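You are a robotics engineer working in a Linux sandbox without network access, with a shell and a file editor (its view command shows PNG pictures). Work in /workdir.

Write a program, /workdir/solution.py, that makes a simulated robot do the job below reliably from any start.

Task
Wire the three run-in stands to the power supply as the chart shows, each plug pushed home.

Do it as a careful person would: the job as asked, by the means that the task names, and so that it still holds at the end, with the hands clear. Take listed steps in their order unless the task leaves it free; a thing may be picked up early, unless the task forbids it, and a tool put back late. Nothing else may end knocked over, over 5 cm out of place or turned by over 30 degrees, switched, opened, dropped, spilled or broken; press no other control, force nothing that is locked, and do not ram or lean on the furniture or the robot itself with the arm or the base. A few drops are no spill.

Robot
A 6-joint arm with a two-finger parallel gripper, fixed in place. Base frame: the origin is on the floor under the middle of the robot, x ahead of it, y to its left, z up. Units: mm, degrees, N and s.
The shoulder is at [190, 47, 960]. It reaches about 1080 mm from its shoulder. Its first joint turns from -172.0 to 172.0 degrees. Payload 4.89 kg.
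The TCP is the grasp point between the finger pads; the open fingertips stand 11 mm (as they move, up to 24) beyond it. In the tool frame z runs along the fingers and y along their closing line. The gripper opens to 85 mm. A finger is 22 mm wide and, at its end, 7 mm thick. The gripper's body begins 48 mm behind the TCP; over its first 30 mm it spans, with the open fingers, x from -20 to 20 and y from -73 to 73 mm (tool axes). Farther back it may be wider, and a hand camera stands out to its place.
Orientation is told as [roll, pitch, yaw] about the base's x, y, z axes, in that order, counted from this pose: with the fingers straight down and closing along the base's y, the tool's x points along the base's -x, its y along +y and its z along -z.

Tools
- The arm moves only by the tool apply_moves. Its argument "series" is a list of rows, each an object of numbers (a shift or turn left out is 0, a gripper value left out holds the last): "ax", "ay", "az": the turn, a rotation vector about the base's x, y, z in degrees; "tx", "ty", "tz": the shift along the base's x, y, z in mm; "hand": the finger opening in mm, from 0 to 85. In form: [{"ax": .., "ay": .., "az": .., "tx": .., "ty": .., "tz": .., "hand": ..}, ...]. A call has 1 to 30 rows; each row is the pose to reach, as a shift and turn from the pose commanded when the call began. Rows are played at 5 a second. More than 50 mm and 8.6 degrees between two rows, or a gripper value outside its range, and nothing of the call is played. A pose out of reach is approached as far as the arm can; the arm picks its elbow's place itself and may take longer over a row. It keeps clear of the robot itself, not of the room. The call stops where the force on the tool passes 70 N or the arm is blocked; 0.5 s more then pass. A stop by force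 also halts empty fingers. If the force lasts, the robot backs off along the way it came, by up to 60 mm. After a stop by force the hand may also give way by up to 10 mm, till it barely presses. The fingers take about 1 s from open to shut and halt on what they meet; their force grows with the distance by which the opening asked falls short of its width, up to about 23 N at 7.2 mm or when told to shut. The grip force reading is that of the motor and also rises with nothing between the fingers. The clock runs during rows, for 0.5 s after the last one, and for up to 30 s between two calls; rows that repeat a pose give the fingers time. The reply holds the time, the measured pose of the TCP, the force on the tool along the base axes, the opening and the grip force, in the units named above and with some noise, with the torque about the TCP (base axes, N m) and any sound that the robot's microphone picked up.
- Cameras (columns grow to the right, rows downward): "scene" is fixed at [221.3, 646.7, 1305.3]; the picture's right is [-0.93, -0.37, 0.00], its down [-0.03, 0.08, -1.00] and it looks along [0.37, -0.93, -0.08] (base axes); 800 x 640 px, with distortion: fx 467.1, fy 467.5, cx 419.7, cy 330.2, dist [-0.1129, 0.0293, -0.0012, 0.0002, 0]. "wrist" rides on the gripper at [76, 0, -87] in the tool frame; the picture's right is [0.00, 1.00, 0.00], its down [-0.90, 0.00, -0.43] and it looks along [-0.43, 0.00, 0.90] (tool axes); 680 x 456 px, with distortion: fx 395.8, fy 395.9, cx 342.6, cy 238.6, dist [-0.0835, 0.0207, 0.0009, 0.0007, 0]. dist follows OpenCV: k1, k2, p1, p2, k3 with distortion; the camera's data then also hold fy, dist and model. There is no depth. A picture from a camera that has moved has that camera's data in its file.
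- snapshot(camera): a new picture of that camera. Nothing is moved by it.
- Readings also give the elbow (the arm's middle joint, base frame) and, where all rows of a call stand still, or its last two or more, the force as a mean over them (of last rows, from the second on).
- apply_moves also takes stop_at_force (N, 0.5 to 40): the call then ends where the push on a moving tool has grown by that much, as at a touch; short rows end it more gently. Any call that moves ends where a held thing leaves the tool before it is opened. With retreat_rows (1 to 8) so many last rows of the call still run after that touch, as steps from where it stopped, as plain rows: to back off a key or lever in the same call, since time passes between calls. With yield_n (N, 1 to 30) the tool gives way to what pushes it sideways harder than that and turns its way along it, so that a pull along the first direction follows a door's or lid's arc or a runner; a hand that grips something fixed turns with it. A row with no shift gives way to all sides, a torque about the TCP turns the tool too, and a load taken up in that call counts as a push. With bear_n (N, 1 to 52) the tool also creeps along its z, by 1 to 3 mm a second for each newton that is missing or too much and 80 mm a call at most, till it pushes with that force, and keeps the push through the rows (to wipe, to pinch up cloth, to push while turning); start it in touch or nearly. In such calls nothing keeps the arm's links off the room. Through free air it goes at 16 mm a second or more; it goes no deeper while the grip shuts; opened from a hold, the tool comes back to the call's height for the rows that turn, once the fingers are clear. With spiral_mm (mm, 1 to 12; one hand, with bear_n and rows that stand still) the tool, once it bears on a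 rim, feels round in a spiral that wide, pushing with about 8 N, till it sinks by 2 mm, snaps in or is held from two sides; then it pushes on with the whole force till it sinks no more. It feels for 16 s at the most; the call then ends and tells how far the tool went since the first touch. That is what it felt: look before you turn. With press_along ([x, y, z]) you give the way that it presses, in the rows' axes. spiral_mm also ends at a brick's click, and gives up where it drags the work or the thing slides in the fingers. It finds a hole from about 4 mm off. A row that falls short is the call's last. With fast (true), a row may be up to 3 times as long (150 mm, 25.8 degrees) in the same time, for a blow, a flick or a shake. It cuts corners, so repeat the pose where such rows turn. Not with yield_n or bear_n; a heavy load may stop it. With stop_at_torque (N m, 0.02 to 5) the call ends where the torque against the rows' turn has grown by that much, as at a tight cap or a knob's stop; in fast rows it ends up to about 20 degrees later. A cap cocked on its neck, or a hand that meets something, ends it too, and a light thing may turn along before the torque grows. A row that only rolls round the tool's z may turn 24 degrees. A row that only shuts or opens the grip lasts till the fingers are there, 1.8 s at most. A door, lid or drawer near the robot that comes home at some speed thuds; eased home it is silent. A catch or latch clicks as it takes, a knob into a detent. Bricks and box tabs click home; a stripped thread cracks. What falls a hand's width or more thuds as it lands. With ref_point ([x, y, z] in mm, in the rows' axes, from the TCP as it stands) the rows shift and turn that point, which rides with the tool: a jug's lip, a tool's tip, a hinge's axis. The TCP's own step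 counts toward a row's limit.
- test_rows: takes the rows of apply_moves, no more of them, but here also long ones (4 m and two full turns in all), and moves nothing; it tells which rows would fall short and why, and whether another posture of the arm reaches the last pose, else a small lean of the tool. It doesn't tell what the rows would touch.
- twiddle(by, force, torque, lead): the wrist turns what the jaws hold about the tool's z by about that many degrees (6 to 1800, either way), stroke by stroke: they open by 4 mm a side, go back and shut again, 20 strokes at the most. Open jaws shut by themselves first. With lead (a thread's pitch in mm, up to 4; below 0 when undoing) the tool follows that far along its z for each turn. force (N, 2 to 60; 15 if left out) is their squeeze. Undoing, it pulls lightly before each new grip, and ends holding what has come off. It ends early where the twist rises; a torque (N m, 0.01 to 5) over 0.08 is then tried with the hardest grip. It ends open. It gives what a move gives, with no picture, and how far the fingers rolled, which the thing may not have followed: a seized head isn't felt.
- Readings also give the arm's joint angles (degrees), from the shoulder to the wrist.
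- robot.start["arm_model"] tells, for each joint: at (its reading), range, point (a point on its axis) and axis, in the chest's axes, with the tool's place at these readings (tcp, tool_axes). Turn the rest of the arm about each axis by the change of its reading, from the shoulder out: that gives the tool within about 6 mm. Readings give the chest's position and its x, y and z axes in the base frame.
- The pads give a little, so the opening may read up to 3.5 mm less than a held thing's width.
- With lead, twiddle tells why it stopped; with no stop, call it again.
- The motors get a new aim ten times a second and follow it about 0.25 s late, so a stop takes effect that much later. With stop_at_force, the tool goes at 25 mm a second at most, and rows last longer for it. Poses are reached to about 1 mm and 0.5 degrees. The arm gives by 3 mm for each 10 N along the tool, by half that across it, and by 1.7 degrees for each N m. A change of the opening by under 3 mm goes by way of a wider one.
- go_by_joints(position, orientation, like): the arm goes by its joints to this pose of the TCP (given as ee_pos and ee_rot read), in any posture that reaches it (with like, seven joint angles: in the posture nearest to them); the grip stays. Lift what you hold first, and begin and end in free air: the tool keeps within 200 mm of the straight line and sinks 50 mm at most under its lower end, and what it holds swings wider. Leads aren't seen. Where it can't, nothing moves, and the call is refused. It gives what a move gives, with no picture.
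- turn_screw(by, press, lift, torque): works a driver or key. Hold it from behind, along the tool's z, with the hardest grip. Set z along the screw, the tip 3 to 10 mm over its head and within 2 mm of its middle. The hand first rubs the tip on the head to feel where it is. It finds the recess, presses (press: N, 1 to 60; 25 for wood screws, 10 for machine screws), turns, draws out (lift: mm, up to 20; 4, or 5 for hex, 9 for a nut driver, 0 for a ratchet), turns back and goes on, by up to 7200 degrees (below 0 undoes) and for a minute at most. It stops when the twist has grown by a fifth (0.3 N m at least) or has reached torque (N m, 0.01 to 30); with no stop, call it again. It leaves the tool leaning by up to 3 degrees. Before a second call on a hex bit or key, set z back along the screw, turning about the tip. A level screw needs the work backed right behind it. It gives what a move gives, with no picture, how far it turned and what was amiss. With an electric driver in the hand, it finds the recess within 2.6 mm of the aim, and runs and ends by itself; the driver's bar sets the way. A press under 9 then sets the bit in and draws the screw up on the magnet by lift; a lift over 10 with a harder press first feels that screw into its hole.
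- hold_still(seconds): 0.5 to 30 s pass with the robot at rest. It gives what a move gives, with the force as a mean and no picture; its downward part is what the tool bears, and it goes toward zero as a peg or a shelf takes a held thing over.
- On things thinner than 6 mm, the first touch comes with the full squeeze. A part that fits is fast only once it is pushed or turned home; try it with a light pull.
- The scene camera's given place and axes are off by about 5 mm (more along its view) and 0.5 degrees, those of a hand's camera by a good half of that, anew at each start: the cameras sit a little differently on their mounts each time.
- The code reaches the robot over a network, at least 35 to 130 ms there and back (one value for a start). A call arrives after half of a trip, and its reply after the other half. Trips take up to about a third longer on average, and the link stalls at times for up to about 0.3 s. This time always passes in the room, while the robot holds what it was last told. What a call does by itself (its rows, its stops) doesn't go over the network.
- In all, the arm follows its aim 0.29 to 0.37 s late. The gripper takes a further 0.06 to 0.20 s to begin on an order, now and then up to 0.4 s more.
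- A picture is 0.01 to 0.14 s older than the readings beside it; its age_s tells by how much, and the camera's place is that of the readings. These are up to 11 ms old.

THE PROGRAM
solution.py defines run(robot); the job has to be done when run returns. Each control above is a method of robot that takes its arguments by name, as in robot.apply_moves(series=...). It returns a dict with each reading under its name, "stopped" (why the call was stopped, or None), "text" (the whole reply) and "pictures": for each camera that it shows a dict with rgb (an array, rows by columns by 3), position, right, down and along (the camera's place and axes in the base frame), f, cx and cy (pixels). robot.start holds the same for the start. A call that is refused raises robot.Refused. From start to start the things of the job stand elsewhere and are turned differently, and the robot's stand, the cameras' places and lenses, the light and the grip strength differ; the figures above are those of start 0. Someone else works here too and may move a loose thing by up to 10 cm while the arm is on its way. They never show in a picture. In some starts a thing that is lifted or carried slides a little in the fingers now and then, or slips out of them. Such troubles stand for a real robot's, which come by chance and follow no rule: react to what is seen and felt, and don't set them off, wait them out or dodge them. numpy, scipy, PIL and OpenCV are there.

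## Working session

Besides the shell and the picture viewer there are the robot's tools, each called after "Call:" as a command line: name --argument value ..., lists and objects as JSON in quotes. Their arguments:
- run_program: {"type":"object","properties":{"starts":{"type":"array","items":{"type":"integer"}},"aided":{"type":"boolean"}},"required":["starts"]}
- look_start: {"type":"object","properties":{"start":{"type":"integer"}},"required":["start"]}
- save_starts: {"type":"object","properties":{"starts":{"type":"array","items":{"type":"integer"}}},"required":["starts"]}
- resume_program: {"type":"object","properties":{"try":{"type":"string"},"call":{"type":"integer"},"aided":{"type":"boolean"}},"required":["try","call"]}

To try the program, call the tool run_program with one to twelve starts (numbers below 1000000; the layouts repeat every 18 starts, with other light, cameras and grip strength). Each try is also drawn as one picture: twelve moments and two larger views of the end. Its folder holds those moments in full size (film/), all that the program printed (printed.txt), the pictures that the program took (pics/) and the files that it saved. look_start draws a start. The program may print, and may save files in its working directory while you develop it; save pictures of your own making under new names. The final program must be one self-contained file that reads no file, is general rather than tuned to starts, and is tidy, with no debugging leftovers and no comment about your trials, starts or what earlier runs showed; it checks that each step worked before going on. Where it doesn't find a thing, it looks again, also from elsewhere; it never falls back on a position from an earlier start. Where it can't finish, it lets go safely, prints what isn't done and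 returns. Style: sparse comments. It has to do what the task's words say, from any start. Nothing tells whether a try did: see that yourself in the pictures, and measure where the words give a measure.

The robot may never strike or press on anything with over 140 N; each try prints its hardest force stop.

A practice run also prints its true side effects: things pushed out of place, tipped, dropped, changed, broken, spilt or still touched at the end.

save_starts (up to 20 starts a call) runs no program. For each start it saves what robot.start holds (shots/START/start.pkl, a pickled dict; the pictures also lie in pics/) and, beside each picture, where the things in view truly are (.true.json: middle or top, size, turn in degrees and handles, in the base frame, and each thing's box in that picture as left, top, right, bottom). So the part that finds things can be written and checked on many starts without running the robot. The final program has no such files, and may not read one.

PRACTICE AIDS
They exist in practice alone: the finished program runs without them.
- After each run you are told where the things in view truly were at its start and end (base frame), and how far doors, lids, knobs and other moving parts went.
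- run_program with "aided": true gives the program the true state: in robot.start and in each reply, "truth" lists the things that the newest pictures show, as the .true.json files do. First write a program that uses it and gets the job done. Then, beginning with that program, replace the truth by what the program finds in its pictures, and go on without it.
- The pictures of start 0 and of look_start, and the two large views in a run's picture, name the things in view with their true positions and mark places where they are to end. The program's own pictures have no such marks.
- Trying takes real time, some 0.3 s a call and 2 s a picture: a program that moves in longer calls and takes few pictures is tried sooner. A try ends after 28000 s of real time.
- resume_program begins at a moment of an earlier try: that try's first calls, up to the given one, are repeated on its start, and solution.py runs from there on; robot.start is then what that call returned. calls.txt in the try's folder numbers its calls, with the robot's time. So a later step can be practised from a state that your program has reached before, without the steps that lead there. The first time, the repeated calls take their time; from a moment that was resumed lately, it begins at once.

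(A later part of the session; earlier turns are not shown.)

```bash
cd /workdir && cat src/10_core.py src/12_chart.py
```

```text
"""Wire the run-in stands to the supply as the chart shows."""
import functools
import itertools
import math
from collections import Counter, namedtuple

import cv2
import numpy as np
from scipy import ndimage, optimize
from scipy.spatial.transform import Rotation

# Bench frame: origin on the table under the middle of the supply's face, x into the boxes, y left.
STANDS = {'A': 'yellow', 'B': 'green', 'C': 'orange'}
OUTLETS = ('1.5 V', '3.0 V', '4.5 V', '6.0 V')
SOCKET_Y = {'A': 295.0, 'B': 175.0, '1.5 V': 69.0, '3.0 V': 23.0, '4.5 V': -23.0, '6.0 V': -69.0, 'C': -180.0}
SOCKET_Z = 36.5
BENCH_HEIGHT = 750.0
TABLE = (-297.0, -312.0), (0.0, 400.0)
FIXTURES = [np.array(box, float) for box in (
    [(0, -100, 0), (120, 100, 65)], [(135, -220, 0), (300, 340, 315)],
    *([(0, SOCKET_Y[s] - 45, 0), (120, SOCKET_Y[s] + 45, 60)] for s in STANDS),
    *([(6, SOCKET_Y[s] - 20, 0), (135, SOCKET_Y[s] + 20, 98)] for s in STANDS))]
CHART_ROWS = (205.0, 156.5, 107.5)
CHART_LEAN = 0.17
LEADS = ('red', 'white', 'black')
PLUG_RADIUS = 6.3
PLUG_NOSE = 15.0
PLUG_TIP = 25.0
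LEAD_REACH = 400.0

HOVER = 65.0
CAMERA = np.array([76.0, 0.0, -87.0])
SIGHT = np.array([-0.33, 0.0, 0.944])
DOWN = np.diag([-1.0, 1.0, -1.0])
UP = np.array([0.0, 0.0, 1.0])


class Trouble(Exception):
    pass


def turn(yaw=0.0, roll=0.0, pitch=0.0):
    return Rotation.from_euler('ZXY', [yaw, roll, pitch], degrees=True).as_matrix()


def heading(yaw):
    return np.array([math.cos(math.radians(yaw)), math.sin(math.radians(yaw)), 0.0])


def wrap(angle):
    return (angle + 180.0) % 360.0 - 180.0


def unit(v):
    return v / np.linalg.norm(v, axis=-1, keepdims=True)


def grid(*axes):
    return np.stack(np.meshgrid(*axes, indexing='ij'), -1).astype(float)


class Frame:
    def __init__(self, origin, yaw):
        self.origin, self.yaw, self.axes = np.array(origin, float), yaw, turn(yaw)

    def world(self, p):
        return self.origin + np.asarray(p, float) @ self.axes.T

    def local(self, p):
        return (np.asarray(p, float) - self.origin) @ self.axes


class View:
    """A picture with its camera."""

    def __init__(self, picture, balance=1.0):
        self.rgb = picture['rgb'].astype(np.float32) * np.float32(balance)
        self.eye = np.array(picture['position'], float)
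        u, _, vt = np.linalg.svd(np.array([picture[k] for k in ('right', 'down', 'along')], float))
        self.axes = u @ vt
        self.focus = np.array([picture['f'], picture.get('fy', picture['f'])])
        self.centre = np.array([picture['cx'], picture['cy']])
        self.dist = np.array(picture.get('dist', np.zeros(5)), float)
        self.given = self.eye, self.axes
        self.hidden = np.zeros(self.rgb.shape[:2], np.uint8)

    def correct(self, fix):
        """Apply a mounting error: a shift (mm) and a turn (degrees) in the camera's own axes."""
        eye, axes = self.given
        self.eye = eye + fix[:3] @ axes
        self.axes = Rotation.from_rotvec(fix[3:], degrees=True).as_matrix() @ axes
        return self

    def project(self, points):
        q = (np.asarray(points, float) - self.eye) @ self.axes.T
        depth = np.maximum(q[..., 2], 1.0)
        x, y = np.clip(q[..., 0] / depth, -3, 3), np.clip(q[..., 1] / depth, -3, 3)
        k1, k2, p1, p2, k3 = self.dist
        r = np.minimum(x * x + y * y, 2.0)
        g = 1 + r * (k1 + r * (k2 + r * k3))
        bent = np.stack([x * g + 2 * p1 * x * y + p2 * (r + 2 * x * x),
                         y * g + 2 * p2 * x * y + p1 * (r + 2 * y * y)], -1)
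        return np.where(q[..., 2:] > 1.0, bent * self.focus + self.centre, -99.0)

    def sample(self, points):
        """The colours at these points, and whether each is in sight."""
        uv = self.project(points).astype(np.float32)
        shape = uv.shape[:-1]
        uv = uv.reshape(shape[0], -1, 2)
        colour = cv2.remap(self.rgb, uv, None, cv2.INTER_LINEAR, borderMode=cv2.BORDER_REPLICATE)
        hidden = cv2.remap(self.hidden, uv, None, cv2.INTER_NEAREST, borderValue=1)
        return colour.reshape(shape + (3,)), hidden.reshape(shape) == 0

    def hide(self, corners):
        """Put a convex thing in the way."""
        if ((corners - self.eye) @ self.axes[2]).min() > 1:
            outline = cv2.convexHull(np.int32(self.project(corners).round()))
            cv2.fillConvexPoly(self.hidden, outline, 1)
            cv2.polylines(self.hidden, [outline], True, 1, 7)

    def hit(self, point, anchor, normal):
        """Where the line of sight through a point meets a plane."""
        ray = np.asarray(point, float) - self.eye
        return self.eye + ray * (((anchor - self.eye) @ normal) / (ray @ normal))[..., None]


def paints(rgb):
    hue, sat, val = np.moveaxis(cv2.cvtColor(np.ascontiguousarray(rgb, np.float32), cv2.COLOR_RGB2HSV), -1, 0)
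    lit = val > 25
    return {'yellow': lit & (hue > 38) & (hue < 66) & (sat > 0.4),
            'orange': lit & (hue > 14) & (hue < 36) & (sat > 0.45),
            'green': lit & (hue > 95) & (hue < 160) & (sat > 0.25),
            'blue': lit & (hue > 215) & (hue < 255) & (sat > 0.25)}


def grey_balance(rgb):
    pixels = rgb.reshape(-1, 3).astype(float) + 1
    pixels = pixels[(pixels.max(1) < 250) & (pixels.sum(1) > np.median(pixels.sum(1)))]
    cast = np.median(pixels / pixels.mean(1, keepdims=True), 0)
    return cast.mean() / cast


def find_row(view, height):
    """The rough bench frame, from the stands' colours with the blue table before them."""
    cell = 8.0
    floor = grid(np.arange(-700, 1300, cell), np.arange(-1300, 1300, cell), [BENCH_HEIGHT + height])[:, :, 0]
    rgb, seen = view.sample(floor)
    share = {name: cv2.GaussianBlur((mask & seen).astype(np.float32), (0, 0), 40 / cell)
             for name, mask in paints(rgb).items()}
    share['blue'] = np.float32(ndimage.maximum_filter(share['blue'], 25) > 0.2) + 0.05
    marks = [(STANDS[s], (50, SOCKET_Y[s], 0)) for s in STANDS] + [('blue', (-110, 0, 0))]
    near = np.hypot(floor[..., 0], floor[..., 1]) < 1200
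    best = 0.0, None
    for yaw in np.arange(-180, 180, 2.0):
        score = near
        for name, place in marks:
            dx, dy, _ = turn(yaw) @ place / cell
            score = score * cv2.warpAffine(share[name], np.float32([[1, 0, -dy], [0, 1, -dx]]), near.shape[::-1])
        at = np.unravel_index(score.argmax(), score.shape)
        if score[at] > best[0]:
            best = score[at], Frame([*floor[at][:2], BENCH_HEIGHT], yaw)
    return best[1] if best[0] > 1e-4 else None


def find_holes(view, bench):
    """Round dark spots on the plane of the faces, as points on that plane."""
    cell = 0.5
    face = bench.world(grid([0], np.arange(-320, 430, cell), np.arange(-20, 100, cell))[0])
    rgb, seen = view.sample(face)
    light = np.log(rgb.mean(-1) + 8)
    radius = np.linalg.norm(grid(np.arange(-14, 15), np.arange(-14, 15)), axis=-1) * cell
    core = cv2.dilate(light, np.uint8(radius < 1.3))
    ring = cv2.erode(cv2.GaussianBlur(light, (0, 0), 1), np.uint8(abs(radius - 6.4) < 0.4))
    depth = (ring - core) * ndimage.binary_erosion(seen, iterations=15)
    holes = []
    for i, j in np.argwhere((depth > 0.22) & (depth == ndimage.maximum_filter(depth, 21))):
        for _ in range(2):
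            patch = np.s_[i - 14:i + 15, j - 14:j + 15]
            if light[patch].shape != radius.shape:
                break
            rim = np.median(light[patch][radius > 6])
            weight = np.clip((rim - light[patch]) / (rim - light[i, j] + 1e-6) - 0.3, 0, 0.4) * (radius < 6) + 1e-9
            di, dj = ndimage.center_of_mass(weight)
            i, j = i + round(di - 14), j + round(dj - 14)
        else:
            holes.append(np.tensordot(weight, face[patch], 2) / weight.sum())
    return np.array(holes).reshape(-1, 3)


def fit_bench(sockets):
    """The bench frame that lays the row's pattern on these sockets."""
    names = sorted(sockets, key=SOCKET_Y.get)
    ys = np.array([SOCKET_Y[n] for n in names])
    left, origin = np.polyfit(ys, np.array([sockets[n] for n in names]), 1)
    return Frame(origin - SOCKET_Z * UP, math.degrees(math.atan2(-left[0], left[1])))


def name_holes(view, bench, slack):
    """Match the spots in a picture to the row of sockets, which is at most slack off."""
    spots = view.hit(find_holes(view, bench), bench.world([0, 0, SOCKET_Z]), UP)
    pairs = [(name, spot) for name, y in SOCKET_Y.items() for spot in spots
             if np.linalg.norm(bench.local(spot)[:2] - [0, y]) < slack]
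    best, best_score = {}, 0.0
    for (a, p), (b, q) in itertools.combinations(pairs, 2):
        if a == b:
            continue
        left = (q - p) / (SOCKET_Y[b] - SOCKET_Y[a])
        if abs(np.linalg.norm(left) - 1) > 0.09 or unit(left) @ bench.axes[:, 1] < 0.96:
            continue
        found, score = {}, 0.0
        for name, y in SOCKET_Y.items():
            miss = np.linalg.norm(spots - p - left * (y - SOCKET_Y[a]), axis=1)
            if miss.min() < 6:
                found[name] = spots[miss.argmin()]
                score += 1 - miss.min() / 20
        if score > best_score:
            best, best_score = found, score
    return best


def calibrate(sightings):
    """The sockets and the camera's mounting error, from (view, socket, point) triples."""
    names = sorted({name for _, name, _ in sightings})
    first = {name: point for _, name, point in sightings}
    pixels = [view.project(point) for view, _, point in sightings]

    def misfit(x):
        for view in {view for view, _, _ in sightings}:
            view.correct(x[:6])
        places = dict(zip(names, x[6:].reshape(-1, 3)))
        seen = [(view.project(places[name]) - pixel) / 0.3 for (view, name, _), pixel in zip(sightings, pixels)]
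        bench = fit_bench(places)
        row = [(bench.local(places[name]) - [0, SOCKET_Y[name], SOCKET_Z]) / 0.7 for name in names]
        return np.r_[x[:3] / 3.0, x[3:6] / 0.4, np.ravel(row), np.ravel(seen)]

    start = np.r_[np.zeros(6), np.ravel([first[name] for name in names])]
    fit = optimize.least_squares(misfit, start, loss='soft_l1')
    error = 0.3 * np.median(np.abs(misfit(fit.x)[-2 * len(sightings):]))
    return dict(zip(names, fit.x[6:].reshape(-1, 3))), fit.x[:6], error


def read_labels(view, bench, sockets):
    """The figures printed over the supply's outlets, as small pictures."""
    patch = grid([0], np.arange(20.5, -5.5, -0.4), np.arange(27.5, 13, -0.4))[0] @ bench.axes.T
    return [view.sample(sockets[name] + patch)[0].mean(-1) for name in OUTLETS]


def find_chart(view, bench):
    """The middles of the chart's three coloured fields, top to bottom."""
    wall = grid([155], np.arange(-250, 450, 2), np.arange(50, 290, 2))[0]
    wall[..., 0] += CHART_LEAN * wall[..., 2]
    wall = bench.world(wall)
    rgb, seen = view.sample(wall)
    fields = []
    for paint in STANDS.values():
        blobs, count = ndimage.label(ndimage.binary_fill_holes(paints(rgb)[paint] & seen))
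        sizes = np.bincount(blobs.ravel())
        fields.append([wall[blobs == k].mean(0) for k in range(1, count + 1) if 300 < sizes[k] < 1500])
    for a, b, c in itertools.product(*fields):
        if np.linalg.norm((a + c) / 2 - b) < 8 and 65 < a[2] - c[2] < 140 and np.linalg.norm((a - c)[:2]) < 45:
            return [view.hit(p, bench.world([0, 0, z]), UP) for p, z in zip((a, b, c), CHART_ROWS)]
    return None


def read_chart(view, bench, labels):
    """Which lead each socket takes; None if the chart can't be read for sure."""
    fields = find_chart(view, bench)
    if fields is None:
        return None

    def print_at(row, yaw, right, up):
        spots = grid([0], -np.asarray(right), up)[0] + [0, 0, CHART_ROWS[row] - CHART_ROWS[1]]
        spots[..., 0] = CHART_LEAN * spots[..., 2]
        return view.sample(np.mean(fields, 0) + spots @ turn(yaw).T)[0]

    def likeness(yaw):
        cells = [print_at(row, yaw, np.arange(226, 306, 0.75), np.arange(24, -24, -0.75)) for row in range(3)]
        return np.array([[cv2.matchTemplate(cell.mean(-1), label, cv2.TM_CCOEFF_NORMED).max() for label in labels]
                         for cell in cells])

    yaw = max(bench.yaw + np.arange(-36, 37, 1.5), key=lambda yaw: likeness(yaw).max(1).sum())
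    wiring = {}
    for row, (stand, match) in enumerate(zip(STANDS, likeness(yaw))):
        second, first = np.sort(match)[-2:]
        bar = np.median(print_at(row, yaw, np.arange(55, 130, 5), [-13, -12, -11]), (0, 1))
        paper = np.median(print_at(row, yaw, np.arange(45, 75, 5), [4, 8, 12]), (0, 1))
        shade = bar / paper
        lead = 'red' if shade[0] > 1.6 * shade[1] and shade[0] > 0.5 else 'white' if shade.mean() > 0.7 else 'black'
        if first < 0.75 or first - second < 0.03:
            return None
        wiring[stand] = wiring[OUTLETS[match.argmax()]] = lead
    return wiring if sorted(wiring.values()) == sorted(2 * LEADS) else None
```

```bash
cd /workdir && cat src/15_hand.py src/17_plan.py src/18_outline.py
```

```text
def finger_length(opening):
    """How far the fingertips stand beyond the TCP."""
    return math.sqrt(57.15 ** 2 - (opening / 2 - 4.9) ** 2) - 32.85


def hand_parts(opening):
    """The gripper as convex parts, each given by its corners in the tool frame; the fingers come first."""
    tip, pad = finger_length(opening), opening / 2
    swing = math.radians(46) * (1 - opening / 85)
    knuckle = 30.6 + 31.5 * math.cos(swing) + 4 * math.sin(swing), -84 + 31.5 * math.sin(swing)
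    outlines = [(11, [(pad, tip), (pad + 7, tip), (pad + 7, tip - 38), (pad, tip - 38)]),
                (11, [(pad + 7, tip - 9), (pad + 12, tip - 16), (pad + 14, tip - 38), (pad + 7, tip - 38)]),
                (14, [(pad + 2, tip - 38), (pad + 14, tip - 38), (pad + 30, tip - 46), (pad + 32, tip - 53),
                      (knuckle[0] + 6, knuckle[1] + 2), (knuckle[0] + 4, knuckle[1] - 8), (25, -90)]),
                (20, [(pad + 2, tip - 41), (pad + 14, tip - 41), (20, -80), (6, -80)])]
    parts = [np.array([(x, side * y, z) for y, z in outline for x in (-half, half)])
             for half, outline in outlines for side in (-1, 1)]
    return parts + [grid(*spans).reshape(-1, 3) for spans in (
        ((-20, 20), (-25, 25), (-90, -62)), ((-38, 38), (-38, 38), (-200, -86)),
        ((-59, -36), (-22, 22), (-126, -80)), ((60, 106), (-23, 23), (-122, -77)))]


@functools.lru_cache(maxsize=None)
def hand_points(opening):
    lines = [np.linspace(a, b, int(np.linalg.norm(a - b) / 5) + 2)
             for part in hand_parts(opening) for a, b in itertools.combinations(part, 2)]
    points = np.vstack(lines)
    return points[np.sort(np.unique(points // 3, axis=0, return_index=True)[1])]


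def white_balance(view, bench):
    """Gains that make the supply's grey lid neutral."""
    rgb, seen = view.sample(bench.world(grid(np.arange(80, 108, 2), np.arange(-80, 80, 2), [65])[:, :, 0]))
    cast = np.median(rgb[seen], 0) / [0.96, 1.0, 1.02]
    return cast.mean() / cast


def zone(along, across):
    return grid(along, across).reshape(-1, 2)


class Plan:
    """How surely each lead lies at each millimetre of the table before the boxes."""

    def __init__(self, views, bench):
        self.corner = np.array(TABLE[0]) + 3
        self.spots = grid(np.arange(self.corner[0], -5), np.arange(self.corner[1], TABLE[1][1] - 3))
        floor = bench.world(np.insert(self.spots, 2, PLUG_RADIUS, -1))
        marks, weights = zip(*(self.evidence(*view.sample(floor)) for view in views))
        self.seen = sum(weights) > 0
        self.marks = dict(zip(LEADS, sum(m * w for m, w in zip(marks, weights)) / (sum(weights) + 1e-30)))
        self.clutter = np.max([*self.marks.values()], 0)

    @staticmethod
    def evidence(rgb, seen):
        def usual(value):
            return np.median(value[seen]) if seen.any() else 0.0

        def ground(value, scale):
            levels = np.uint8(np.clip(np.where(seen, value, usual(value)) * scale, 0, 255))
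            return cv2.medianBlur(levels, 41) / np.float32(scale)

        def ramp(value, low, high):
            return np.clip((value - low) / (high - low), 0, 1)

        light = np.log(rgb + 6)
        pale, warm = light.min(-1), light[..., :2].mean(-1)
        blue, tint = light[..., 2] - 0.6 * warm, light[..., 2] - warm
        glare = ground(pale, 40)
        red = ramp((rgb[..., 0] - rgb[..., 1:].max(-1)) / (rgb.sum(-1) + 20), 0.04, 0.16)
        white = ramp(pale - glare, 0.15, 0.5) * ramp(pale - usual(pale), 0.3, 0.65) * (1 - red)
        grey = ramp(1 - tint / np.maximum(ground(tint, 200), 0.2), 0.4, 0.8)
        dark = ramp(ground(blue, 80) - blue + 0.12 * grey, 0.2, 0.42)
        framed = cv2.morphologyEx(dark, cv2.MORPH_CLOSE, np.ones((11, 11)))
        black = np.maximum(dark, grey * ramp(framed, 0.1, 0.4)) * ramp(pale - usual(pale), 1.1, 0.85)
        return np.array([red, white, black * (1 - cv2.dilate(red, np.ones((5, 5))))]), seen * np.exp(-2 * (glare - 4))

    def read(self, image, poses, points):
        """An image's values at points fixed to each pose (x, y, yaw)."""
        poses = np.reshape(poses, (-1, 3))
        spin = np.exp(1j * np.radians(poses[:, 2:]))
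        at = (poses[:, :1] - self.corner[0]) + 1j * (poses[:, 1:2] - self.corner[1]) + spin * (points @ [1, 1j])
        return cv2.remap(np.float32(image), np.float32(at.imag), np.float32(at.real), cv2.INTER_LINEAR)

    def plug_score(self, lead, poses):
        own = self.marks[lead]
        body = np.arange(-13.5, 17, 2.7)

        def mean(points):
            return self.read(own, poses, points).mean(1)

        left, right = mean(zone(body, [3.3, 5])), mean(zone(body, [-3.3, -5]))
        tail = self.read(cv2.dilate(own, np.ones((3, 3))), poses, zone([-20, -24, -28, -32], [0])).mean(1)
        return (0.5 * np.minimum(left, right) + 0.25 * (left + right) - 0.6 * mean(zone(body, [-9.5, -8, 8, 9.5]))
                - 0.2 * mean(zone([19.5, 21, 24], [-5, 5])) - 0.3 * mean(zone([29, 32], [-3, 0, 3]))
                - 0.2 * mean(zone([-19, -22, -26], [-6.5, 6.5])) - 0.3 * (1 - tail))

    def refine(self, lead, pose):
        for step in (2.0, 1.0, 1.0, 0.5, 0.25):
            poses = pose + step * grid(*[np.arange(-2, 3)] * 3).reshape(-1, 3) * [1, 1, 2]
            scores = self.plug_score(lead, poses)
            pose = poses[scores.argmax()]
        return scores.max(), pose

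    def plugs(self, lead):
        """The likely plugs of a lead as (score, pose), the best first."""
        bulk = cv2.GaussianBlur(self.marks[lead], (0, 0), 5)
        peaks = np.argwhere((bulk == ndimage.maximum_filter(bulk, 15)) & (bulk > 0.2))
        around = grid(np.arange(-9, 10, 3), np.arange(-9, 10, 3), np.arange(-180, 180, 12)).reshape(-1, 3)
        found = []
        for i, j in sorted(peaks, key=lambda at: -bulk[tuple(at)])[:14]:
            poses = around + [*self.spots[i, j], 0]
            found.append(self.refine(lead, poses[self.plug_score(lead, poses).argmax()]))
        kept = []
        for score, pose in sorted(found, key=lambda plug: -plug[0]):
            if score > 0.1 and all(np.linalg.norm(pose[:2] - other[:2]) > 14 for _, other in kept):
                kept.append((score, pose))
        return kept

    def cable_spots(self, lead):
        """Poses along a lead's cable where the fingers would get nothing else."""
        own = self.marks[lead]
        places = self.spots[(own > 0.6) & (self.spots.sum(-1) % 3 == 0)][:1300]
        poses = np.array([(*place, yaw) for place in places for yaw in range(-180, 180, 15)]).reshape(-1, 3)
        if len(poses):
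            poses = poses[self.read(own, poses, zone(np.arange(-10, 11, 2.5), [0])).min(1) > 0.45]
        if len(poses):
            poses = poses[self.crowding(poses, 20, 5.5) < 3]
        return poses

    def crowding(self, poses, opening, inner):
        """How much lies where the fingers would land and close."""
        across = np.arange(inner, opening / 2 + 8, 1.5)
        return (self.read(self.clutter, poses, zone(np.arange(-12, 13, 2), np.r_[across, -across])) > 0.6).sum(1)


def plug_ends(view, centre, axis, ahead):
    """How far a plug's tail and nose show ahead of where they should be, and how clear the nose's edge is."""
    side = unit(np.cross(view.eye - centre, axis))
    axes = np.array([axis, side, np.cross(axis, side)])
    shifts = np.arange(-11, ahead, 0.25)

    def edge(points, outward):
        places = centre + (np.array(points) + shifts[:, None, None] * [1, 0, 0]) @ axes
        inner, outer = (np.log(view.sample(places + k * np.array(outward) @ axes)[0] + 6) for k in (-0.7, 0.7))
        return np.tanh(np.linalg.norm(outer - inner, axis=-1) / 0.5).mean(1)

    def flanks(along):
        return [edge([(u, k * (3.2 + max(u + PLUG_TIP, 0) / 10), 0) for u in along], (0, k, 0)) for k in (-1, 1)]

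    arc = np.radians(np.arange(25, 156, 10))
    rim = np.stack([0 * arc, np.cos(arc), np.sin(arc)], 1)
    nose = edge(5.8 * rim + [PLUG_NOSE, 0, 0], 0.4 * rim + [1, 0, 0])
    tail = (np.mean(flanks(np.arange(-25, -18)), 0) - 0.7 * np.min(flanks(np.arange(-31, -26)), 0)
            + edge([(-PLUG_TIP, k, -1.8) for k in (-2.8, -2.3, 2.3, 2.8)], (1.3, 0, 0)))
    return shifts[tail.argmax()], shifts[nose.argmax()], nose.max()
```

```bash
cd /workdir && cat src/20_arm.py src/30_station.py
```

```text
class Arm:
    """Moves in a level frame by (yaw, roll, pitch): the roll is about the line that the yaw points along."""

    def __init__(self, robot):
        self.robot = robot
        model = robot.start['arm_model']
        point, axis = np.array(model['point']), np.array(model['axis'])
        tcp, along = np.array(model['tcp']), np.array(model['tool_axes'][2])
        self.shoulder = point[0] + robot.start['chest position']
        self.tool_length = (tcp - point[5]) @ along
        wrist = tcp - self.tool_length * along
        self.side_offset = (wrist - point[0]) @ axis[1]
        self.wrist_offset = abs((wrist - point[4]) @ axis[5])
        self.span = sum(np.linalg.norm(np.cross(point[b] - point[a], axis[1])) for a, b in ((1, 3), (3, 4)))
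        self.reply, self.snaps = robot.start, 0
        self.work_in(Frame([0, 0, 0], 0))

    def work_in(self, frame):
        self.frame = frame
        self.note(self.reply)

    def note(self, reply):
        self.reply = reply
        self.place = self.frame.local(reply['ee_pos'])
        attitude = self.frame.axes.T @ Rotation.from_euler('xyz', reply['ee_rot'], degrees=True).as_matrix()
        self.axes = attitude @ DOWN
        self.angles = Rotation.from_matrix(attitude).as_euler('ZXY', degrees=True)
        joints = reply['joint angles']
        self.angles[0] += 360 * round((joints[0] - joints[6] - self.frame.yaw - self.angles[0]) / 360)
        self.opening = reply['gripper_width']

    def posture(self, place, angles):
        """How far the arm is from being stretched out (mm), its last joint, and the yaw as that joint counts it."""
        axes = self.frame.axes @ turn(*angles) @ DOWN
        wrist = self.frame.world(place) - self.tool_length * axes[:, 2] - self.shoulder
        radius = max(math.hypot(wrist[0], wrist[1]), self.side_offset + 1)
        first = math.degrees(math.atan2(wrist[1], wrist[0]) - math.asin(self.side_offset / radius))
        side = heading(first + 90)
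        outward = unit(np.cross(axes[:, 2], side))
        stretch = np.linalg.norm(np.cross(wrist - self.wrist_offset * outward, side))
        last = -math.degrees(math.atan2(-outward @ axes[:, 1], -outward @ axes[:, 0]))
        return self.span - stretch, last, angles[0] + 360 * round((first - last - self.frame.yaw - angles[0]) / 360)

    def reaches(self, place, angles, spare=15.0):
        slack, last, _ = self.posture(place, angles)
        return spare < slack < self.span - 170 and abs(last) < 168

    def play(self, rows, **options):
        """Play rows of (shift, turn, opening); True if nothing stopped them."""
        series = []
        for shift, spin, opening in rows:
            values = [*self.frame.axes @ shift, *self.frame.axes @ spin] + ([] if opening is None else [opening])
            series.append(dict(zip(('tx', 'ty', 'tz', 'ax', 'ay', 'az', 'hand'), map(float, values))))
        self.note(self.robot.apply_moves(series=series, **options))
        self.snaps += 'snap' in self.reply['text']
        return not self.reply['stopped']

    def go(self, place, angles=None, hand=None, step=45.0, swing=8.0, rest=0, **options):
        """Go in a straight line; True if nothing stopped the arm."""
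        place = np.array(place, float)
        angles = np.array(self.angles if angles is None else angles, float)
        angles[0] = self.posture(place, angles)[2]
        while True:
            shift, change = place - self.place, angles - self.angles
            count = max(1, math.ceil(np.linalg.norm(shift) / step), math.ceil(1.2 * np.linalg.norm(change) / swing))
            rows = []
            for k in range(1, min(count, 26) + 1):
                spin = Rotation.from_matrix(turn(*self.angles + change * k / count) @ turn(*self.angles).T)
                rows.append((shift * k / count, spin.as_rotvec(degrees=True), hand))
                if np.linalg.norm(change) * k / count > 150:
                    break
            done = len(rows) == count
            if not self.play(rows + rows[-1:] * (rest if done else 0), **options):
                return False
            if done:
                return True

    def settle(self, place, angles, within=1.3, **options):
        """Go to a pose and correct what is left over."""
        for _ in range(3):
            if not self.go(place, angles, rest=2, **options):
                return False
            if np.linalg.norm(self.place - place) < within:
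                break
        return True

    def stay(self, count, hand=None, **options):
        return self.play([(np.zeros(3), np.zeros(3), hand)] * count, **options)

    def grip(self, opening):
        self.stay(2, opening)
        return self.opening

    def back_off(self, distance, **options):
        return self.go(self.place - distance * self.axes[:, 2], step=12, **options)


class Station:
    """The robot at the bench, working in the bench frame: finding things, looking, and keeping clear."""

    def __init__(self, robot):
        self.robot, self.arm = robot, Arm(robot)
        self.balance, self.fix = 1.0, np.zeros(6)
        self.sockets, self.wiring, self.seated = {}, {}, set()

    @property
    def bench(self):
        return self.arm.frame

    def plug_box(self, socket):
        return self.sockets[socket] + np.array([[-45, -7, -7], [0, 7, 7]])

    def clearance(self, place, angles, opening, floor=-99.0):
        points = place + hand_points(round(opening)) @ (turn(*angles) @ DOWN).T
        gap = points[:, 2].min() - floor
        for low, high in FIXTURES + [self.plug_box(socket) for socket in self.seated]:
            if np.maximum(low - place, place - high).max() < 250:
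                gap = min(gap, np.maximum(low - points, points - high).max(1).min())
        return gap

    def travel(self, place, angles, hand=None, rest=0, **options):
        """Go to a pose, over whatever stands between; True if nothing stopped the arm."""
        arm = self.arm
        opening = max(arm.opening, hand or 0)
        first, last = np.r_[arm.place, arm.angles], np.r_[place, arm.posture(place, angles)[2], angles[1:]]
        need = min(20, *(self.clearance(pose[:3], pose[3:], opening, 25) - 1 for pose in (first, last)))
        for height in (0, 110, 150, 200, 270, 350):
            way = [np.r_[pose[:2], max(pose[2], height), pose[3:]] for pose in (first, last)]
            steps = np.linspace(*way, 2 + int(np.abs((way[1] - way[0]) * [1, 1, 1, 2, 2, 2]).max() / 25))
            if all(self.clearance(pose[:3], pose[3:], opening, 25) >= need for pose in steps):
                break
        for pose, end in zip(way, (first, last)):
            if pose[2] > end[2] and not arm.go(pose[:3], pose[3:], **options):
                return False
        return arm.go(place, angles, hand, rest=rest, **options)

    def picture(self):
        arm = self.arm
        picture = self.robot.snapshot(camera='wrist')['pictures']['wrist']
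        view = View(picture, self.balance).correct(self.fix)
        for part in hand_parts(arm.opening)[:8]:
            view.hide(self.bench.world(arm.place + part @ arm.axes.T))
        return view

    def look(self, target, distance, angles):
        """A picture of a point from about this far, the hand turned as nearly so as the arm allows."""
        target = np.array(target, float)
        outward = unit((target - self.bench.local(self.arm.shoulder)) * [1, 1, 0])
        for twist, farther, lean in itertools.product((0, -20, 20, -45, 45, 180), (0, 60, 140), range(0, 48, 4)):
            ahead, left, _ = outward @ turn(angles[0] + twist)
            leaning = np.add(angles, [twist, lean * left, -lean * ahead])
            place = target - turn(*leaning) @ DOWN @ (CAMERA + (distance + farther) * SIGHT)
            if self.arm.reaches(place, leaning, 25) and self.clearance(place, leaning, 85, 25) > 25:
                break
        else:
            raise Trouble('the camera cannot be brought into place')
        if not any(self.travel(place, leaning, 85, rest=3) for _ in range(2)):
            raise Trouble('the arm is held up')
        return self.picture()

    def first_looks(self):
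        """Pictures that may show the bench, each with the height at which the stands show best."""
        arm, start = self.arm, self.arm.frame.world(self.arm.place)
        yield self.robot.start['pictures']['scene'], 30
        yield self.robot.snapshot(camera='scene')['pictures']['scene'], 30
        bearing = math.degrees(math.atan2(start[1] - arm.shoulder[1], start[0] - arm.shoulder[0]))
        for swing in (0, 35, 70, 35, 0, -35, -70):
            arm.work_in(Frame([0, 0, 0], 0))
            arm.go([*arm.place[:2], 1200])
            arm.go([*(arm.shoulder + 470 * heading(bearing + swing))[:2], 1200], [bearing + swing, 0, -10], rest=3)
            yield self.robot.snapshot(camera='wrist')['pictures']['wrist'], 50
            yield self.robot.snapshot(camera='scene')['pictures']['scene'], 30

    def find_bench(self):
        arm = self.arm
        arm.go([*arm.place[:2], max(arm.place[2], BENCH_HEIGHT + 350)])
        for picture, height in self.first_looks():
            row = find_row(View(picture, grey_balance(picture['rgb'])), height)
            if row is None:
                continue
            arm.work_in(row)
            try:
                overview = self.look((30, 50, 50), 520, (0, 0, 0))
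                overview.rgb *= np.float32(grey_balance(picture['rgb']) if height == 50 else 1)
                arm.work_in(find_row(overview, 50) or row)
                holes = name_holes(self.look((0, 55, SOCKET_Z), 420, (0, 0, -35)), self.bench, 80)
            except Trouble:
                continue
            if len(holes) >= 5:
                arm.work_in(fit_bench(holes))
                self.balance = white_balance(overview, self.bench)
                return
        raise Trouble('the stands and the supply were not found')

    def find_sockets(self):
        """Measure the sockets, and with them the camera's mounting; returns the view of the supply's face."""
        views, sightings = [], []
        for y, distance, angles in ((55, 420, (0, 0, -35)), (-40, 250, (0, 0, -42)), (-70, 270, (-30, 0, -25)),
                                    (-60, 240, (0, -15, -12)), (170, 270, (30, 0, -25)), (200, 240, (-10, 0, -12)),
                                    (220, 250, (0, 0, -42)), (60, 300, (-25, 0, -35)), (-90, 280, (20, 0, -35))):
            views.append(self.look((0, y, SOCKET_Z), distance, angles))
            views[-1].correct(np.zeros(6))
            sightings += [(views[-1], *hole) for hole in name_holes(views[-1], self.bench, 25).items()]
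            if len(views) >= 6 and len(sightings) >= 22 and {name for _, name, _ in sightings} == set(SOCKET_Y):
                sockets, self.fix, error = calibrate(sightings)
                if error < 0.5:
                    self.arm.work_in(fit_bench(sockets))
                    self.sockets = {name: np.array([*self.bench.local(place)[:2], SOCKET_Z])
                                    for name, place in sockets.items()}
                    return views[1]
                for view in views:
                    view.correct(np.zeros(6))
        raise Trouble('the sockets were not found')

    def read_wiring(self, face):
        for y, distance, yaw in ((40, 420, 0), (110, 470, 0), (-30, 470, 0), (40, 520, 20), (40, 520, -20)):
            labels = read_labels(face, self.bench, {name: self.bench.world(p) for name, p in self.sockets.items()})
            self.wiring = read_chart(self.look((170, y, 140), distance, (yaw, 0, -44)), self.bench, labels) or {}
            if self.wiring:
                return
            face = self.look((0, 0, SOCKET_Z), 230, (yaw, 0, -45))
        raise Trouble('the chart could not be read')

    def plan_of(self, *views):
        for view, socket in itertools.product(views, self.seated):
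            view.hide(self.bench.world(grid(*self.plug_box(socket).T).reshape(-1, 3)))
        return Plan(views, self.bench)

    def survey(self, count):
        """The whole table, from other places at each count."""
        ys = sorted((260, 50, -160), reverse=self.arm.place[1] > 50)
        yaw, pitch = ((0, -2), (15, -12), (-15, 6))[count % 3]
        return self.plan_of(*(self.look((-140, y, 0), 450, (yaw, 0, pitch)) for y in ys))
```

```bash
cd /workdir && cat src/40_job.py; cat dev/lib.py; cat dev/t19.py dev/t20.py
```

```text
Grasp = namedtuple('Grasp', 'place angles opening gap plain')


def grasp_kinds():
    """Ways to take a lying plug, the best first. Only a plain one is fit for plugging in."""
    kinds = []
    for slide, twist, roll, pitch, opening, gap in itertools.product(
            (-3, -7, 1, -12, 7, 13), (0, -12, 12, 180), (0, -8, 8, -16, 16, -22, 22, -28, 28),
            (-6, -12, -18, 0, 12), (25, 19), (0, 4.8)):
        if abs(twist) == 12 and opening < 25:
            continue
        plain = -7 <= slide <= 1 and twist != 180 and abs(roll) <= 8 and pitch < 0 and not gap
        cost = (abs(slide + 3) / 3 + min(abs(twist), 30) / 5 + abs(roll) / 4 + abs(pitch + 6 * plain) / 6
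                + (opening < 25) + gap + 100 * (not plain))
        kinds.append((cost, plain, slide, twist, roll, pitch, opening, gap))
    return [kind[1:] for kind in sorted(kinds)]


def tool_axes(angles):
    return turn(*angles) @ DOWN


def over_table(pinch, angles, opening, gap):
    """Where the TCP is when the fingers straddle a point with their lowest corner this far over the table."""
    axes = tool_axes(angles)
    lowest = min((part @ axes[2]).min() for part in hand_parts(opening)[:2])
    return pinch - axes[:, 2] * (gap - lowest - pinch[2]) / -axes[2, 2]


def hover(place, angles):
    return place - HOVER * tool_axes(angles)[:, 2]


class Job(Station):
    def __init__(self, robot):
        super().__init__(robot)
        self.kinds = grasp_kinds()
        self.setbacks, self.misses = Counter(), Counter()
        self.last_place, self.flush, self.entries = {}, {}, {}
        self.levels = []
        self.plan = None
        self.hold, self.flip = None, 0

    # Planning

    def fits(self, place, angles, opening):
        way = place, (place + hover(place, angles)) / 2, hover(place, angles)
        return (all(self.arm.reaches(p, angles) for p in way[::2])
                and all(self.clearance(p, angles, opening) > 2.5 for p in way))

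    def entry_angles(self, socket, pitch):
        """How to turn the hand so that a plug held at this pitch can be brought to a socket."""
        key = socket, pitch, frozenset(self.seated)
        if key not in self.entries:
            self.entries[key] = None
            for roll in sorted(range(-36, 37, 6), key=abs):
                angles = np.array([0.0, roll, pitch])
                home = self.sockets[socket] - [PLUG_NOSE + 2, 0, 0] - 20 * tool_axes(angles)[:, 2]
                if self.fits(home, angles, 22) and self.arm.reaches(home + [-55, 0, 25], angles):
                    self.entries[key] = angles
                    break
        return self.entries[key]

    def choose_grasp(self, plan, socket, pose, plain_only=False):
        lead = self.wiring[socket]
        top = zone(np.arange(-20, 14, 2), [-3, 0, 3])
        covered = (plan.read(plan.clutter, pose, top) - plan.read(plan.marks[lead], pose, top) > 0.7).sum() > 4

        @functools.lru_cache(maxsize=None)
        def free(slide, twist, opening):
            spot = [*pose[:2] + slide * heading(pose[2])[:2], pose[2] + twist]
            return plan.crowding(spot, opening, PLUG_RADIUS + (4.5 if abs(twist) == 12 else 2.5))[0] < 3

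        for plain, slide, twist, roll, pitch, opening, gap in self.kinds:
            if plain_only and not plain:
                break
            if not (gap and not covered or free(slide, twist, opening)):
                continue
            angles = np.array([pose[2] + twist, roll, pitch], float)
            pinch = np.r_[pose[:2], PLUG_RADIUS] + slide * heading(pose[2])
            place = over_table(pinch, angles, opening, gap)
            if np.linalg.norm(pinch - place) > finger_length(opening) + 1.8:
                continue
            if plain and (covered or self.entry_angles(socket, pitch) is None
                          or abs(self.arm.posture(place, angles)[2]) > 175):
                continue
            if self.fits(place, angles, opening):
                return Grasp(place, angles, opening, gap, plain)
        return None

    def free_spot(self, socket, pose):
        """The nearest other place to lay a plug, where a plain grasp will do."""
        plan, yaw = self.plan, wrap(pose[2])
        spots = grid(np.arange(-250, -85, 15), np.arange(-270, 365, 15), yaw * np.array([1, 0.75, 0.5])).reshape(-1, 3)
        shift = spots[:, :2] - pose[:2]
        length = np.linalg.norm(shift, axis=1)
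        around = plan.read(plan.clutter, spots, zone(np.arange(-24, 33, 2), np.arange(-30, 31, 2)))
        cost = (length + 200 * (length < 40) + 0.7 * np.maximum(-shift @ heading(yaw)[:2], 0)
                + 0.5 * np.abs(spots[:, 2] - yaw) + 20 * (around > 0.6).sum(1))
        for end in self.seated:
            if self.wiring[end] == self.wiring[socket]:
                cost += 10 * np.maximum(np.linalg.norm(spots[:, :2] - self.sockets[end][:2], axis=1) - LEAD_REACH, 0)
        ranked = spots[np.argsort(cost)]
        return next((spot for spot in ranked[:120] if self.choose_grasp(plan, socket, spot, True)), ranked[0])

    def loose_plugs(self):
        """The open sockets, from the middle outward and right ends first, each with its plug's pose or None."""
        found = []
        for lead in LEADS:
            ends = sorted((socket for socket in self.wiring if self.wiring[socket] == lead), key=SOCKET_Y.get)
            open_ends = [socket for socket in ends if socket not in self.seated]
            poses = [pose for score, pose in self.plan.plugs(lead)[:len(open_ends)] if score > 0.42]
            poses.sort(key=lambda pose: pose[1])
            if len(poses) < len(open_ends):
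                poses = [None] + poses if poses and poses[0][1] > 50 else poses + [None, None]
            for socket, pose in zip(open_ends, poses):
                left = socket == ends[1]
                found.append(((left, SOCKET_Y[socket] * (1 if left else -1)), socket, pose))
                if pose is not None:
                    self.last_place[socket] = pose[:2]
                self.last_place.setdefault(socket, np.array([-150.0, TABLE[left][1]]))
        return [plug[1:] for plug in sorted(found, key=lambda plug: plug[0])]

    def next_step(self):
        """The socket to work for now, and its plug's pose if that can be taken."""
        plugs = self.loose_plugs()
        by_boxes = {socket: pose[1] for socket, pose in plugs if pose is not None and pose[0] > -75}
        steps = []
        for rank, (socket, pose) in enumerate(plugs):
            stuck = pose is None or self.misses[socket] % 3 == 2
            grasp = None if stuck else self.choose_grasp(self.plan, socket, pose)
            cost = rank + 2 * self.setbacks[socket] + 3 * self.misses[socket] - 14 * (socket in by_boxes)
            if grasp is None:
                cost += 20 if pose is None else 10
            elif not grasp.plain:
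                cost += 6
            elif any(abs(y - SOCKET_Y[socket]) < 75 for other, y in by_boxes.items() if other != socket):
                cost += 20
            log(' option', socket, None if pose is None else pose.round(), grasp and grasp.plain, cost)
            steps.append((cost, rank, socket, pose if grasp else None))
        return min(steps)[2:]

    # Handling

    def holding(self):
        return self.hold is not None and 2 * PLUG_RADIUS - 3.5 < self.arm.opening < 2 * PLUG_RADIUS + 1.2

    def plug_place(self):
        return self.arm.place + self.arm.axes @ self.hold

    def close_on(self, plug):
        self.arm.grip(0)
        self.hold = (plug - self.arm.place) @ self.arm.axes * [1, 0, 1]
        log('grip', self.arm.opening, self.hold.round(1))
        return self.holding()

    def let_go(self):
        self.hold = None
        if self.arm.opening < 18:
            self.arm.grip(22)
        self.arm.back_off(HOVER, stop_at_force=10)

    def descend(self, grasp):
        """Lower the open fingers, to a light touch if they are to reach the table; False if they meet a thing."""
        arm, along = self.arm, tool_axes(grasp.angles)[:, 2]
        if not (arm.settle(hover(grasp.place, grasp.angles), grasp.angles, 4, hand=grasp.opening)
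                and arm.settle(grasp.place - 16 * along, grasp.angles, step=15, stop_at_force=6)):
            return False
        if grasp.gap:
            return arm.settle(grasp.place, grasp.angles, step=3, stop_at_force=3)
        if arm.go(grasp.place - 6 * along, grasp.angles, step=3, rest=1, stop_at_force=3):
            arm.go(grasp.place + 5 * along, grasp.angles, step=1.5, stop_at_force=2.5)
        rise = arm.place[2] - grasp.place[2]
        log('touch', round(rise, 1))
        if abs(rise) > (2.5 if self.levels else 3.5):
            return False
        self.levels.append(self.bench.origin[2] + rise)
        arm.work_in(Frame([*self.bench.origin[:2], np.median(self.levels)], self.bench.yaw))
        return True

    def take(self, socket, pose):
        """Look at a plug from two sides and take it; returns the grasp, or None."""
        lead = self.wiring[socket]
        first = self.look([*pose[:2], 0], 270, (0.7 * wrap(pose[2]), 0, -12))
        plan = self.plan_of(first)
        near = [p for score, p in plan.plugs(lead) if score > 0.45 and np.linalg.norm(p[:2] - pose[:2]) < 25]
        pose = near[0] if near else pose
        grasp = self.choose_grasp(plan if near else self.plan, socket, pose)
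        for _ in range(3):
            if not (grasp and self.travel(hover(grasp.place, grasp.angles), grasp.angles, grasp.opening, rest=3)):
                return None
            second = self.picture()
            last = self.plan_of(second)
            score, seen = last.refine(lead, pose)
            rival = max(last.plug_score(other, seen)[0] for other in LEADS if other != lead)
            log('hover', pose.round(1), seen.round(1), round(score, 2), round(rival, 2))
            if score < max(0.4, rival) or np.linalg.norm(seen[:2] - pose[:2]) > 6:
                return None
            plan = self.plan_of(first, second) if near else last
            pose = plan.refine(lead, seen)[1]
            before, grasp = grasp, self.choose_grasp(plan, socket, pose)
            if grasp and np.abs(wrap(grasp.angles - before.angles)).max() < 10:
                break
        else:
            return None
        self.flip = 180 * (abs(wrap(grasp.angles[0] - pose[2])) > 90)
        if self.descend(grasp) and self.close_on(np.r_[pose[:2], PLUG_RADIUS]):
            return grasp
        self.let_go()
        return None

    def lay_down(self, socket):
        """Put the plug in the hand on a free part of the table."""
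        arm = self.arm
        spot = self.free_spot(socket, np.r_[self.plug_place()[:2], arm.angles[0] + self.flip])
        log('lay', spot)
        for roll in (0, arm.angles[1]):
            angles = np.array([spot[2] + self.flip, roll, arm.angles[2]])
            place = np.r_[spot[:2], PLUG_RADIUS] - tool_axes(angles) @ self.hold
            if arm.reaches(place, angles):
                break
        high = np.r_[place[:2], max(arm.place[2], place[2] + 20)]
        if self.clearance(arm.place, arm.angles, 13) > 30 or arm.go((arm.place + high) / 2, stop_at_force=5):
            arm.go(high, angles, stop_at_force=5)
        if self.holding() and arm.go([*arm.place[:2], place[2] + 8], stop_at_force=4):
            arm.go([*arm.place[:2], place[2] - 2], step=2, stop_at_force=2.5)
        self.last_place[socket] = self.plug_place()[:2]
        self.let_go()

    def tug(self, socket):
        """Free a plug that can't be taken, or bring it into sight, by drawing on its cable."""
        arm, plug = self.arm, self.last_place[socket]
        spots = self.plan.cable_spots(self.wiring[socket])
        away = spots[:, :2] - plug
        cost = np.abs(np.linalg.norm(away, axis=1) - 80 - 25 * (self.misses[socket] // 3))
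        for spot in spots[np.argsort(cost + np.abs(wrap(spots[:, 2])) / 20)]:
            grasps = [Grasp(over_table(np.r_[spot[:2], 2], angles, 20, 0), angles, 20, 0, False)
                      for angles in (np.array([spot[2], 0, pitch]) for pitch in (0, -12, -24))]
            grasp = next((grasp for grasp in grasps if self.fits(*grasp[:3])), None)
            if grasp:
                break
        else:
            return
        goal = spot[:2] + 70 * unit(unit(spot[:2] - plug) + unit(np.array([-190, 50]) - plug) * [2, 0.5])
        goal = np.clip(goal, np.add(TABLE[0], 50), np.add(TABLE[1], [-80, -50]))
        log('tug', plug, spot, goal)
        if not self.travel(hover(grasp.place, grasp.angles), grasp.angles, grasp.opening):
            return
        if self.descend(grasp) and 1 < arm.grip(0) < 6 and arm.back_off(12, stop_at_force=4):
            arm.go([*arm.place[:2] + goal - spot[:2], arm.place[2]], stop_at_force=4)
        self.let_go()

    # Plugging

    def push_home(self, reach):
        """Feel into the socket and push the plug to its stop; True if the stop is firm."""
        arm = self.arm
        arm.stay(3, bear_n=15, spiral_mm=reach, press_along=self.bench.axes[:, 0].tolist())
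        log('pushed', self.plug_place().round(1), arm.snaps)
        return self.holding() and not arm.go(arm.place + [8, 0, 0], step=1, stop_at_force=12) and self.holding()

    def sits_well(self):
        """Whether the plug still lies in the fingers as it was taken."""
        tail, nose, _ = plug_ends(self.picture(), self.bench.world(self.plug_place()), self.bench.axes[:, 0], 7)
        log('ends', tail, nose)
        return abs(nose) < 4.5 and -2.5 < tail - nose < 6

    def plug_in(self, socket, pitch):
        """Carry the plug to its socket and push it in; True if it snapped and came to a stop."""
        arm, angles = self.arm, self.entry_angles(socket, pitch)

        def at(x, z=0):
            return self.sockets[socket] + [x, 0, z] - tool_axes(angles) @ self.hold

        if not (self.travel(at(-70, 25), angles, stop_at_force=5) and self.holding()
                and arm.settle(at(-PLUG_TIP - 8), angles, stop_at_force=5) and self.holding()):
            return False
        if not self.sits_well() and self.setbacks[socket] % 3 < 2:
            return False
        snaps = arm.snaps
        for reach in (4, 7):
            arm.go(at(-PLUG_NOSE), angles, step=2, stop_at_force=3)
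            log('met', self.plug_place().round(1))
            if self.holding() and self.push_home(reach) and arm.snaps > snaps:
                return True
            if not (self.holding() and arm.settle(at(-PLUG_TIP - 8), angles, step=3, stop_at_force=18)):
                break
        return False

    def confirm(self, socket, pushed=False):
        """See whether a plug is home in a socket. One that stands out is pushed again, one that hangs is taken out."""
        arm = self.arm
        self.seated.discard(socket)
        angles = next(a for a in (self.entry_angles(socket, pitch) for pitch in (-6, -12, -18)) if a is not None)
        home = self.sockets[socket] - [PLUG_NOSE, 0, 0]
        place = home - [3, 0, 0] - 12 * tool_axes(angles)[:, 2]
        for last in (False, False, True):
            self.travel(hover(place, angles), angles, 22, rest=3)
            _, nose, clear = plug_ends(self.picture(), self.bench.world(home), self.bench.axes[:, 0], 3)
            gap = -nose if clear > 0.55 else None
            log('seat', socket, nose, round(clear, 2), self.flush.get(socket))
            if pushed and gap is not None and gap < 3.5:
                self.flush[socket] = gap
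            if gap is None and not pushed and socket not in self.flush:
                break
            if (gap is not None and gap < self.flush.get(socket, -9) + 1.3) or (last and gap is None):
                self.seated.add(socket)
                return True
            out = np.array([gap or 0, 0, 0])
            if last or not arm.settle(place - out, angles, step=10, stop_at_force=4):
                break
            self.flip = 0
            pushed = self.close_on(home - out) and out[0] < 7 and self.push_home(2)
            if self.holding() and not pushed:
                arm.go(arm.place - [25, 0, 0], step=3, stop_at_force=18)
                self.lay_down(socket)
                break
            self.let_go()
            if not pushed:
                break
        self.flush.pop(socket, None)
        return False

    def connect(self, socket, pose):
        arm = self.arm
        grasp = self.take(socket, pose)
        if grasp is None:
            self.misses[socket] += 1
            return
        log('grasp', socket, pose.round(), grasp.angles.round(), grasp.opening, grasp.gap, grasp.plain)
        lifted = arm.back_off(55 if grasp.plain else 20, stop_at_force=5) and self.holding()
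        pushed = lifted and grasp.plain and self.plug_in(socket, grasp.angles[2])
        self.last_place[socket] = self.plug_place()[:2]
        at_socket = np.linalg.norm(self.plug_place() - self.sockets[socket]) < PLUG_TIP + 10
        self.setbacks[socket] += 1
        if self.holding() and not pushed:
            self.lay_down(socket)
            return
        self.let_go()
        if at_socket:
            self.confirm(socket, pushed)

    def wire(self):
        for _ in range(48):
            if len(self.seated) == len(self.wiring):
                if all([self.confirm(socket) for socket in sorted(self.wiring, key=SOCKET_Y.get, reverse=True)]):
                    return
            self.plan = self.survey(sum(self.misses.values()))
            socket, pose = self.next_step()
            if pose is not None:
                self.connect(socket, pose)
                continue
            self.misses[socket] += 1
            if self.misses[socket] > 1:
                self.tug(socket)

    def stand_clear(self):
        """Let go of what the hand may hold, low over the table, and lift the arm away."""
        arm = self.arm
        if self.holding() and self.plug_place()[0] < -PLUG_TIP:
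            arm.go(arm.place - (self.plug_place()[2] - PLUG_RADIUS) * UP, step=4, stop_at_force=3)
        if self.sockets:
            self.let_go()
            self.travel(np.array([-170.0, 50, 300]), np.zeros(3), 85)


def run(robot):
    job = Job(robot)
    try:
        job.find_bench()
        job.read_wiring(job.find_sockets())
        job.wire()
    except (Trouble, robot.Refused) as trouble:
        print('Stopped:', trouble)
    job.stand_clear()
    missing = [f'{job.wiring[s]} lead in {s}' for s in job.wiring if s not in job.seated]
    print('Not done: ' + (', '.join(missing) or 'the wiring') if missing or not job.wiring else 'All plugs are home.')
import sys,pickle,time,glob,os,json
for f in sorted(glob.glob('/workdir/src/*.py')): exec(compile(open(f).read(),f,'exec'))
from PIL import Image
np.set_printoptions(suppress=True,linewidth=200,precision=2)
def log(*a): pass
def mask_hand(view,place,axes,opening):
    for part in hand_parts(opening)[:8]: view.hide(place+part@axes.T)
    return view
def loadlog(d):
    log=pickle.load(open(d+'/log.pkl','rb'))
    bench=Frame(*log['row'])
    bal=white_balance(View(log['shots'][0][4]),bench)
    shots=[(name,mask_hand(View(pic,bal).correct(log['fix']),p,ax,op),tr) for name,p,ax,op,pic,tr in log['shots']]
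    return log,bench,bal,shots
def save(a,f='pics/a.png'): Image.fromarray(np.clip(a,0,255).astype(np.uint8)).save(f)
class Run:
    def __init__(s,d):
        s.d=d; s.st=pickle.load(open(d+'/state.pkl','rb')); s.pics={p['n']:p for p in s.st['pics']}
        s.files=dict(zip(s.pics,sorted((f for f in glob.glob(d+'/pics/*.png') if '/000_' not in f),key=lambda f:int(os.path.basename(f).split('_')[0]))))
    def bench(s,n): return Frame(*s.pics[n]['bench'])
    def view(s,n):
        p=s.pics[n]; b=s.bench(n)
        pic=dict(p['cam'],rgb=np.array(Image.open(s.files[n]).convert('RGB')))
        v=View(pic,p['balance']).correct(p['fix'])
        return mask_hand(v,b.world(p['place']),b.axes@p['axes'],p['opening'])
    def job(s,n):
        start=int(s.d.rstrip('/').split('start')[-1])%18
        class R: pass
        R.start=pickle.load(open('/workdir/shots/%d/start.pkl'%start,'rb'))
        j=Job(R); p=s.pics[n]
        j.arm.work_in(s.bench(n)); j.sockets=p['sockets']; j.seated=set(p['seated']); j.wiring=s.st['wiring']; j.fix=p['fix']; j.balance=p['balance']
        return j
def showplan(plan,view=None,bench=None):
    a=np.stack([plan.marks[l] for l in LEADS],-1)*255
    if view is not None: a=np.hstack([view.sample(bench.world(np.insert(plan.spots,2,6.3,-1)))[0],a])
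    return a[::-1]
from lib import *
for d in sys.argv[1:]:
    r=Run(d); ns=list(r.pics); print(d)
    for k,n in enumerate(ns):
        p=r.pics[n]
        if p['hold'] is None: continue
        b=r.bench(n); c=p['place']+p['axes']@p['hold']
        q=min(p['truth'],key=lambda t:np.linalg.norm(t[1]-c))
        e=plug_ends(r.view(n),b.world(c),b.axes[:,0])
        s='  %3d %-5s true dx %4.1f dz %4.1f tilt %3d | hand %5.2f %5.2f %.2f |'%(n,q[0],*(q[1]-c)[[0,2]],q[3],*e)
        new=r.pics[ns[k+1]]['seated']-p['seated']
        for so in new:
            c=p['sockets'][so]+[-15,0,.5]
            for m in ns[k+1:k+3]:
                b=r.bench(m)
                s+=' %5.2f %5.2f %.2f |'%plug_ends(r.view(m),b.world(c),b.axes[:,0])
            s+=' %s true %.1f'%(so,min(r.pics[m]['truth'],key=lambda t:np.linalg.norm(t[1]-c))[1][0]-c[0])
        print(s)
from lib import *
out=[]
for d in sys.argv[1:]:
    r=Run(d); ns=list(r.pics)
    for k,n in enumerate(ns):
        p=r.pics[n]
        if p['hold'] is None or not r.pics[ns[k+1]]['seated']-p['seated']: continue
        m=ns[k+1]; b=r.bench(m); q=r.pics[m]
        for so,c in q['sockets'].items():
            if so not in q['seated'] and abs(c[1]-q['place'][1])<125:
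                out.append(plug_ends(r.view(m),b.world(c+[-15,0,.5]),b.axes[:,0],3)[2])
print(np.sort(out))
```

```bash
cd /workdir && cat dev/t18.py dev/mont.py; grep -n "seat\|true hold" runs/009_start7/log.txt | head -20; ls pics
```

```text
from lib import *
rows=[]
for d in sys.argv[1:]:
    r=Run(d); row=[]
    for n,p in r.pics.items():
        if p['hold'] is None: continue
        b=r.bench(n); v=r.view(n)
        c=p['place']+p['axes']@p['hold']
        P=c+grid(np.arange(-42,34,.25),np.arange(-14,14,.25),[0])[:,:,0]
        rgb,_=v.sample(b.world(P))
        row.append((np.log(rgb+6)-2.3)*78); cv2.putText(row[-1],str(n),(2,14),0,.5,(255,255,0),1)
    rows.append(np.hstack(row))
save(np.vstack([np.hstack(rows[i:i+2])[:,:1456] if sum(x.shape[1] for x in rows[i:i+2])>=1456 else np.pad(np.hstack(rows[i:i+2]),((0,0),(0,1456-sum(x.shape[1] for x in rows[i:i+2])),(0,0))) for i in range(0,len(rows),2)]))
import sys
from PIL import Image
out, cols, *fs = sys.argv[1:]
cols=int(cols)
ims=[Image.open(f).convert('RGB') for f in fs]
w=max(i.width for i in ims);h=max(i.height for i in ims)
M=Image.new('RGB',(w*cols,h*((len(ims)+cols-1)//cols)))
for k,i in enumerate(ims): M.paste(i,(w*(k%cols),h*(k//cols)))
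M.save(out)
48:39 0.0 snaps camera=wrist true hold [-3.5  0.4 19.7] (believed [-3.3 -0.  19.7]) tilt 90
85:66 0.0 snaps camera=wrist true hold [-5.5 -0.4 19.5] (believed [-3.8 -0.  20.1]) tilt 90
123:95 0.0 snaps camera=wrist true hold [-3.9 -0.3 19.6] (believed [-2.4  0.  19.5]) tilt 90
159:123 0.0 snaps camera=wrist true hold [-5.  -0.2 20.6] (believed [-3.  -0.  19.9]) tilt 90
193:150 0.0 snaps camera=wrist true hold [-4.4 -0.3 19.6] (believed [-3.9 -0.  20. ]) tilt 90
227:178 0.0 snaps camera=wrist true hold [-5.  -0.  20.4] (believed [-3.8  0.  20. ]) tilt 90
a.png
b.png
m.png
ms0.png
ms1.png
mw0.png
mw1.png
```

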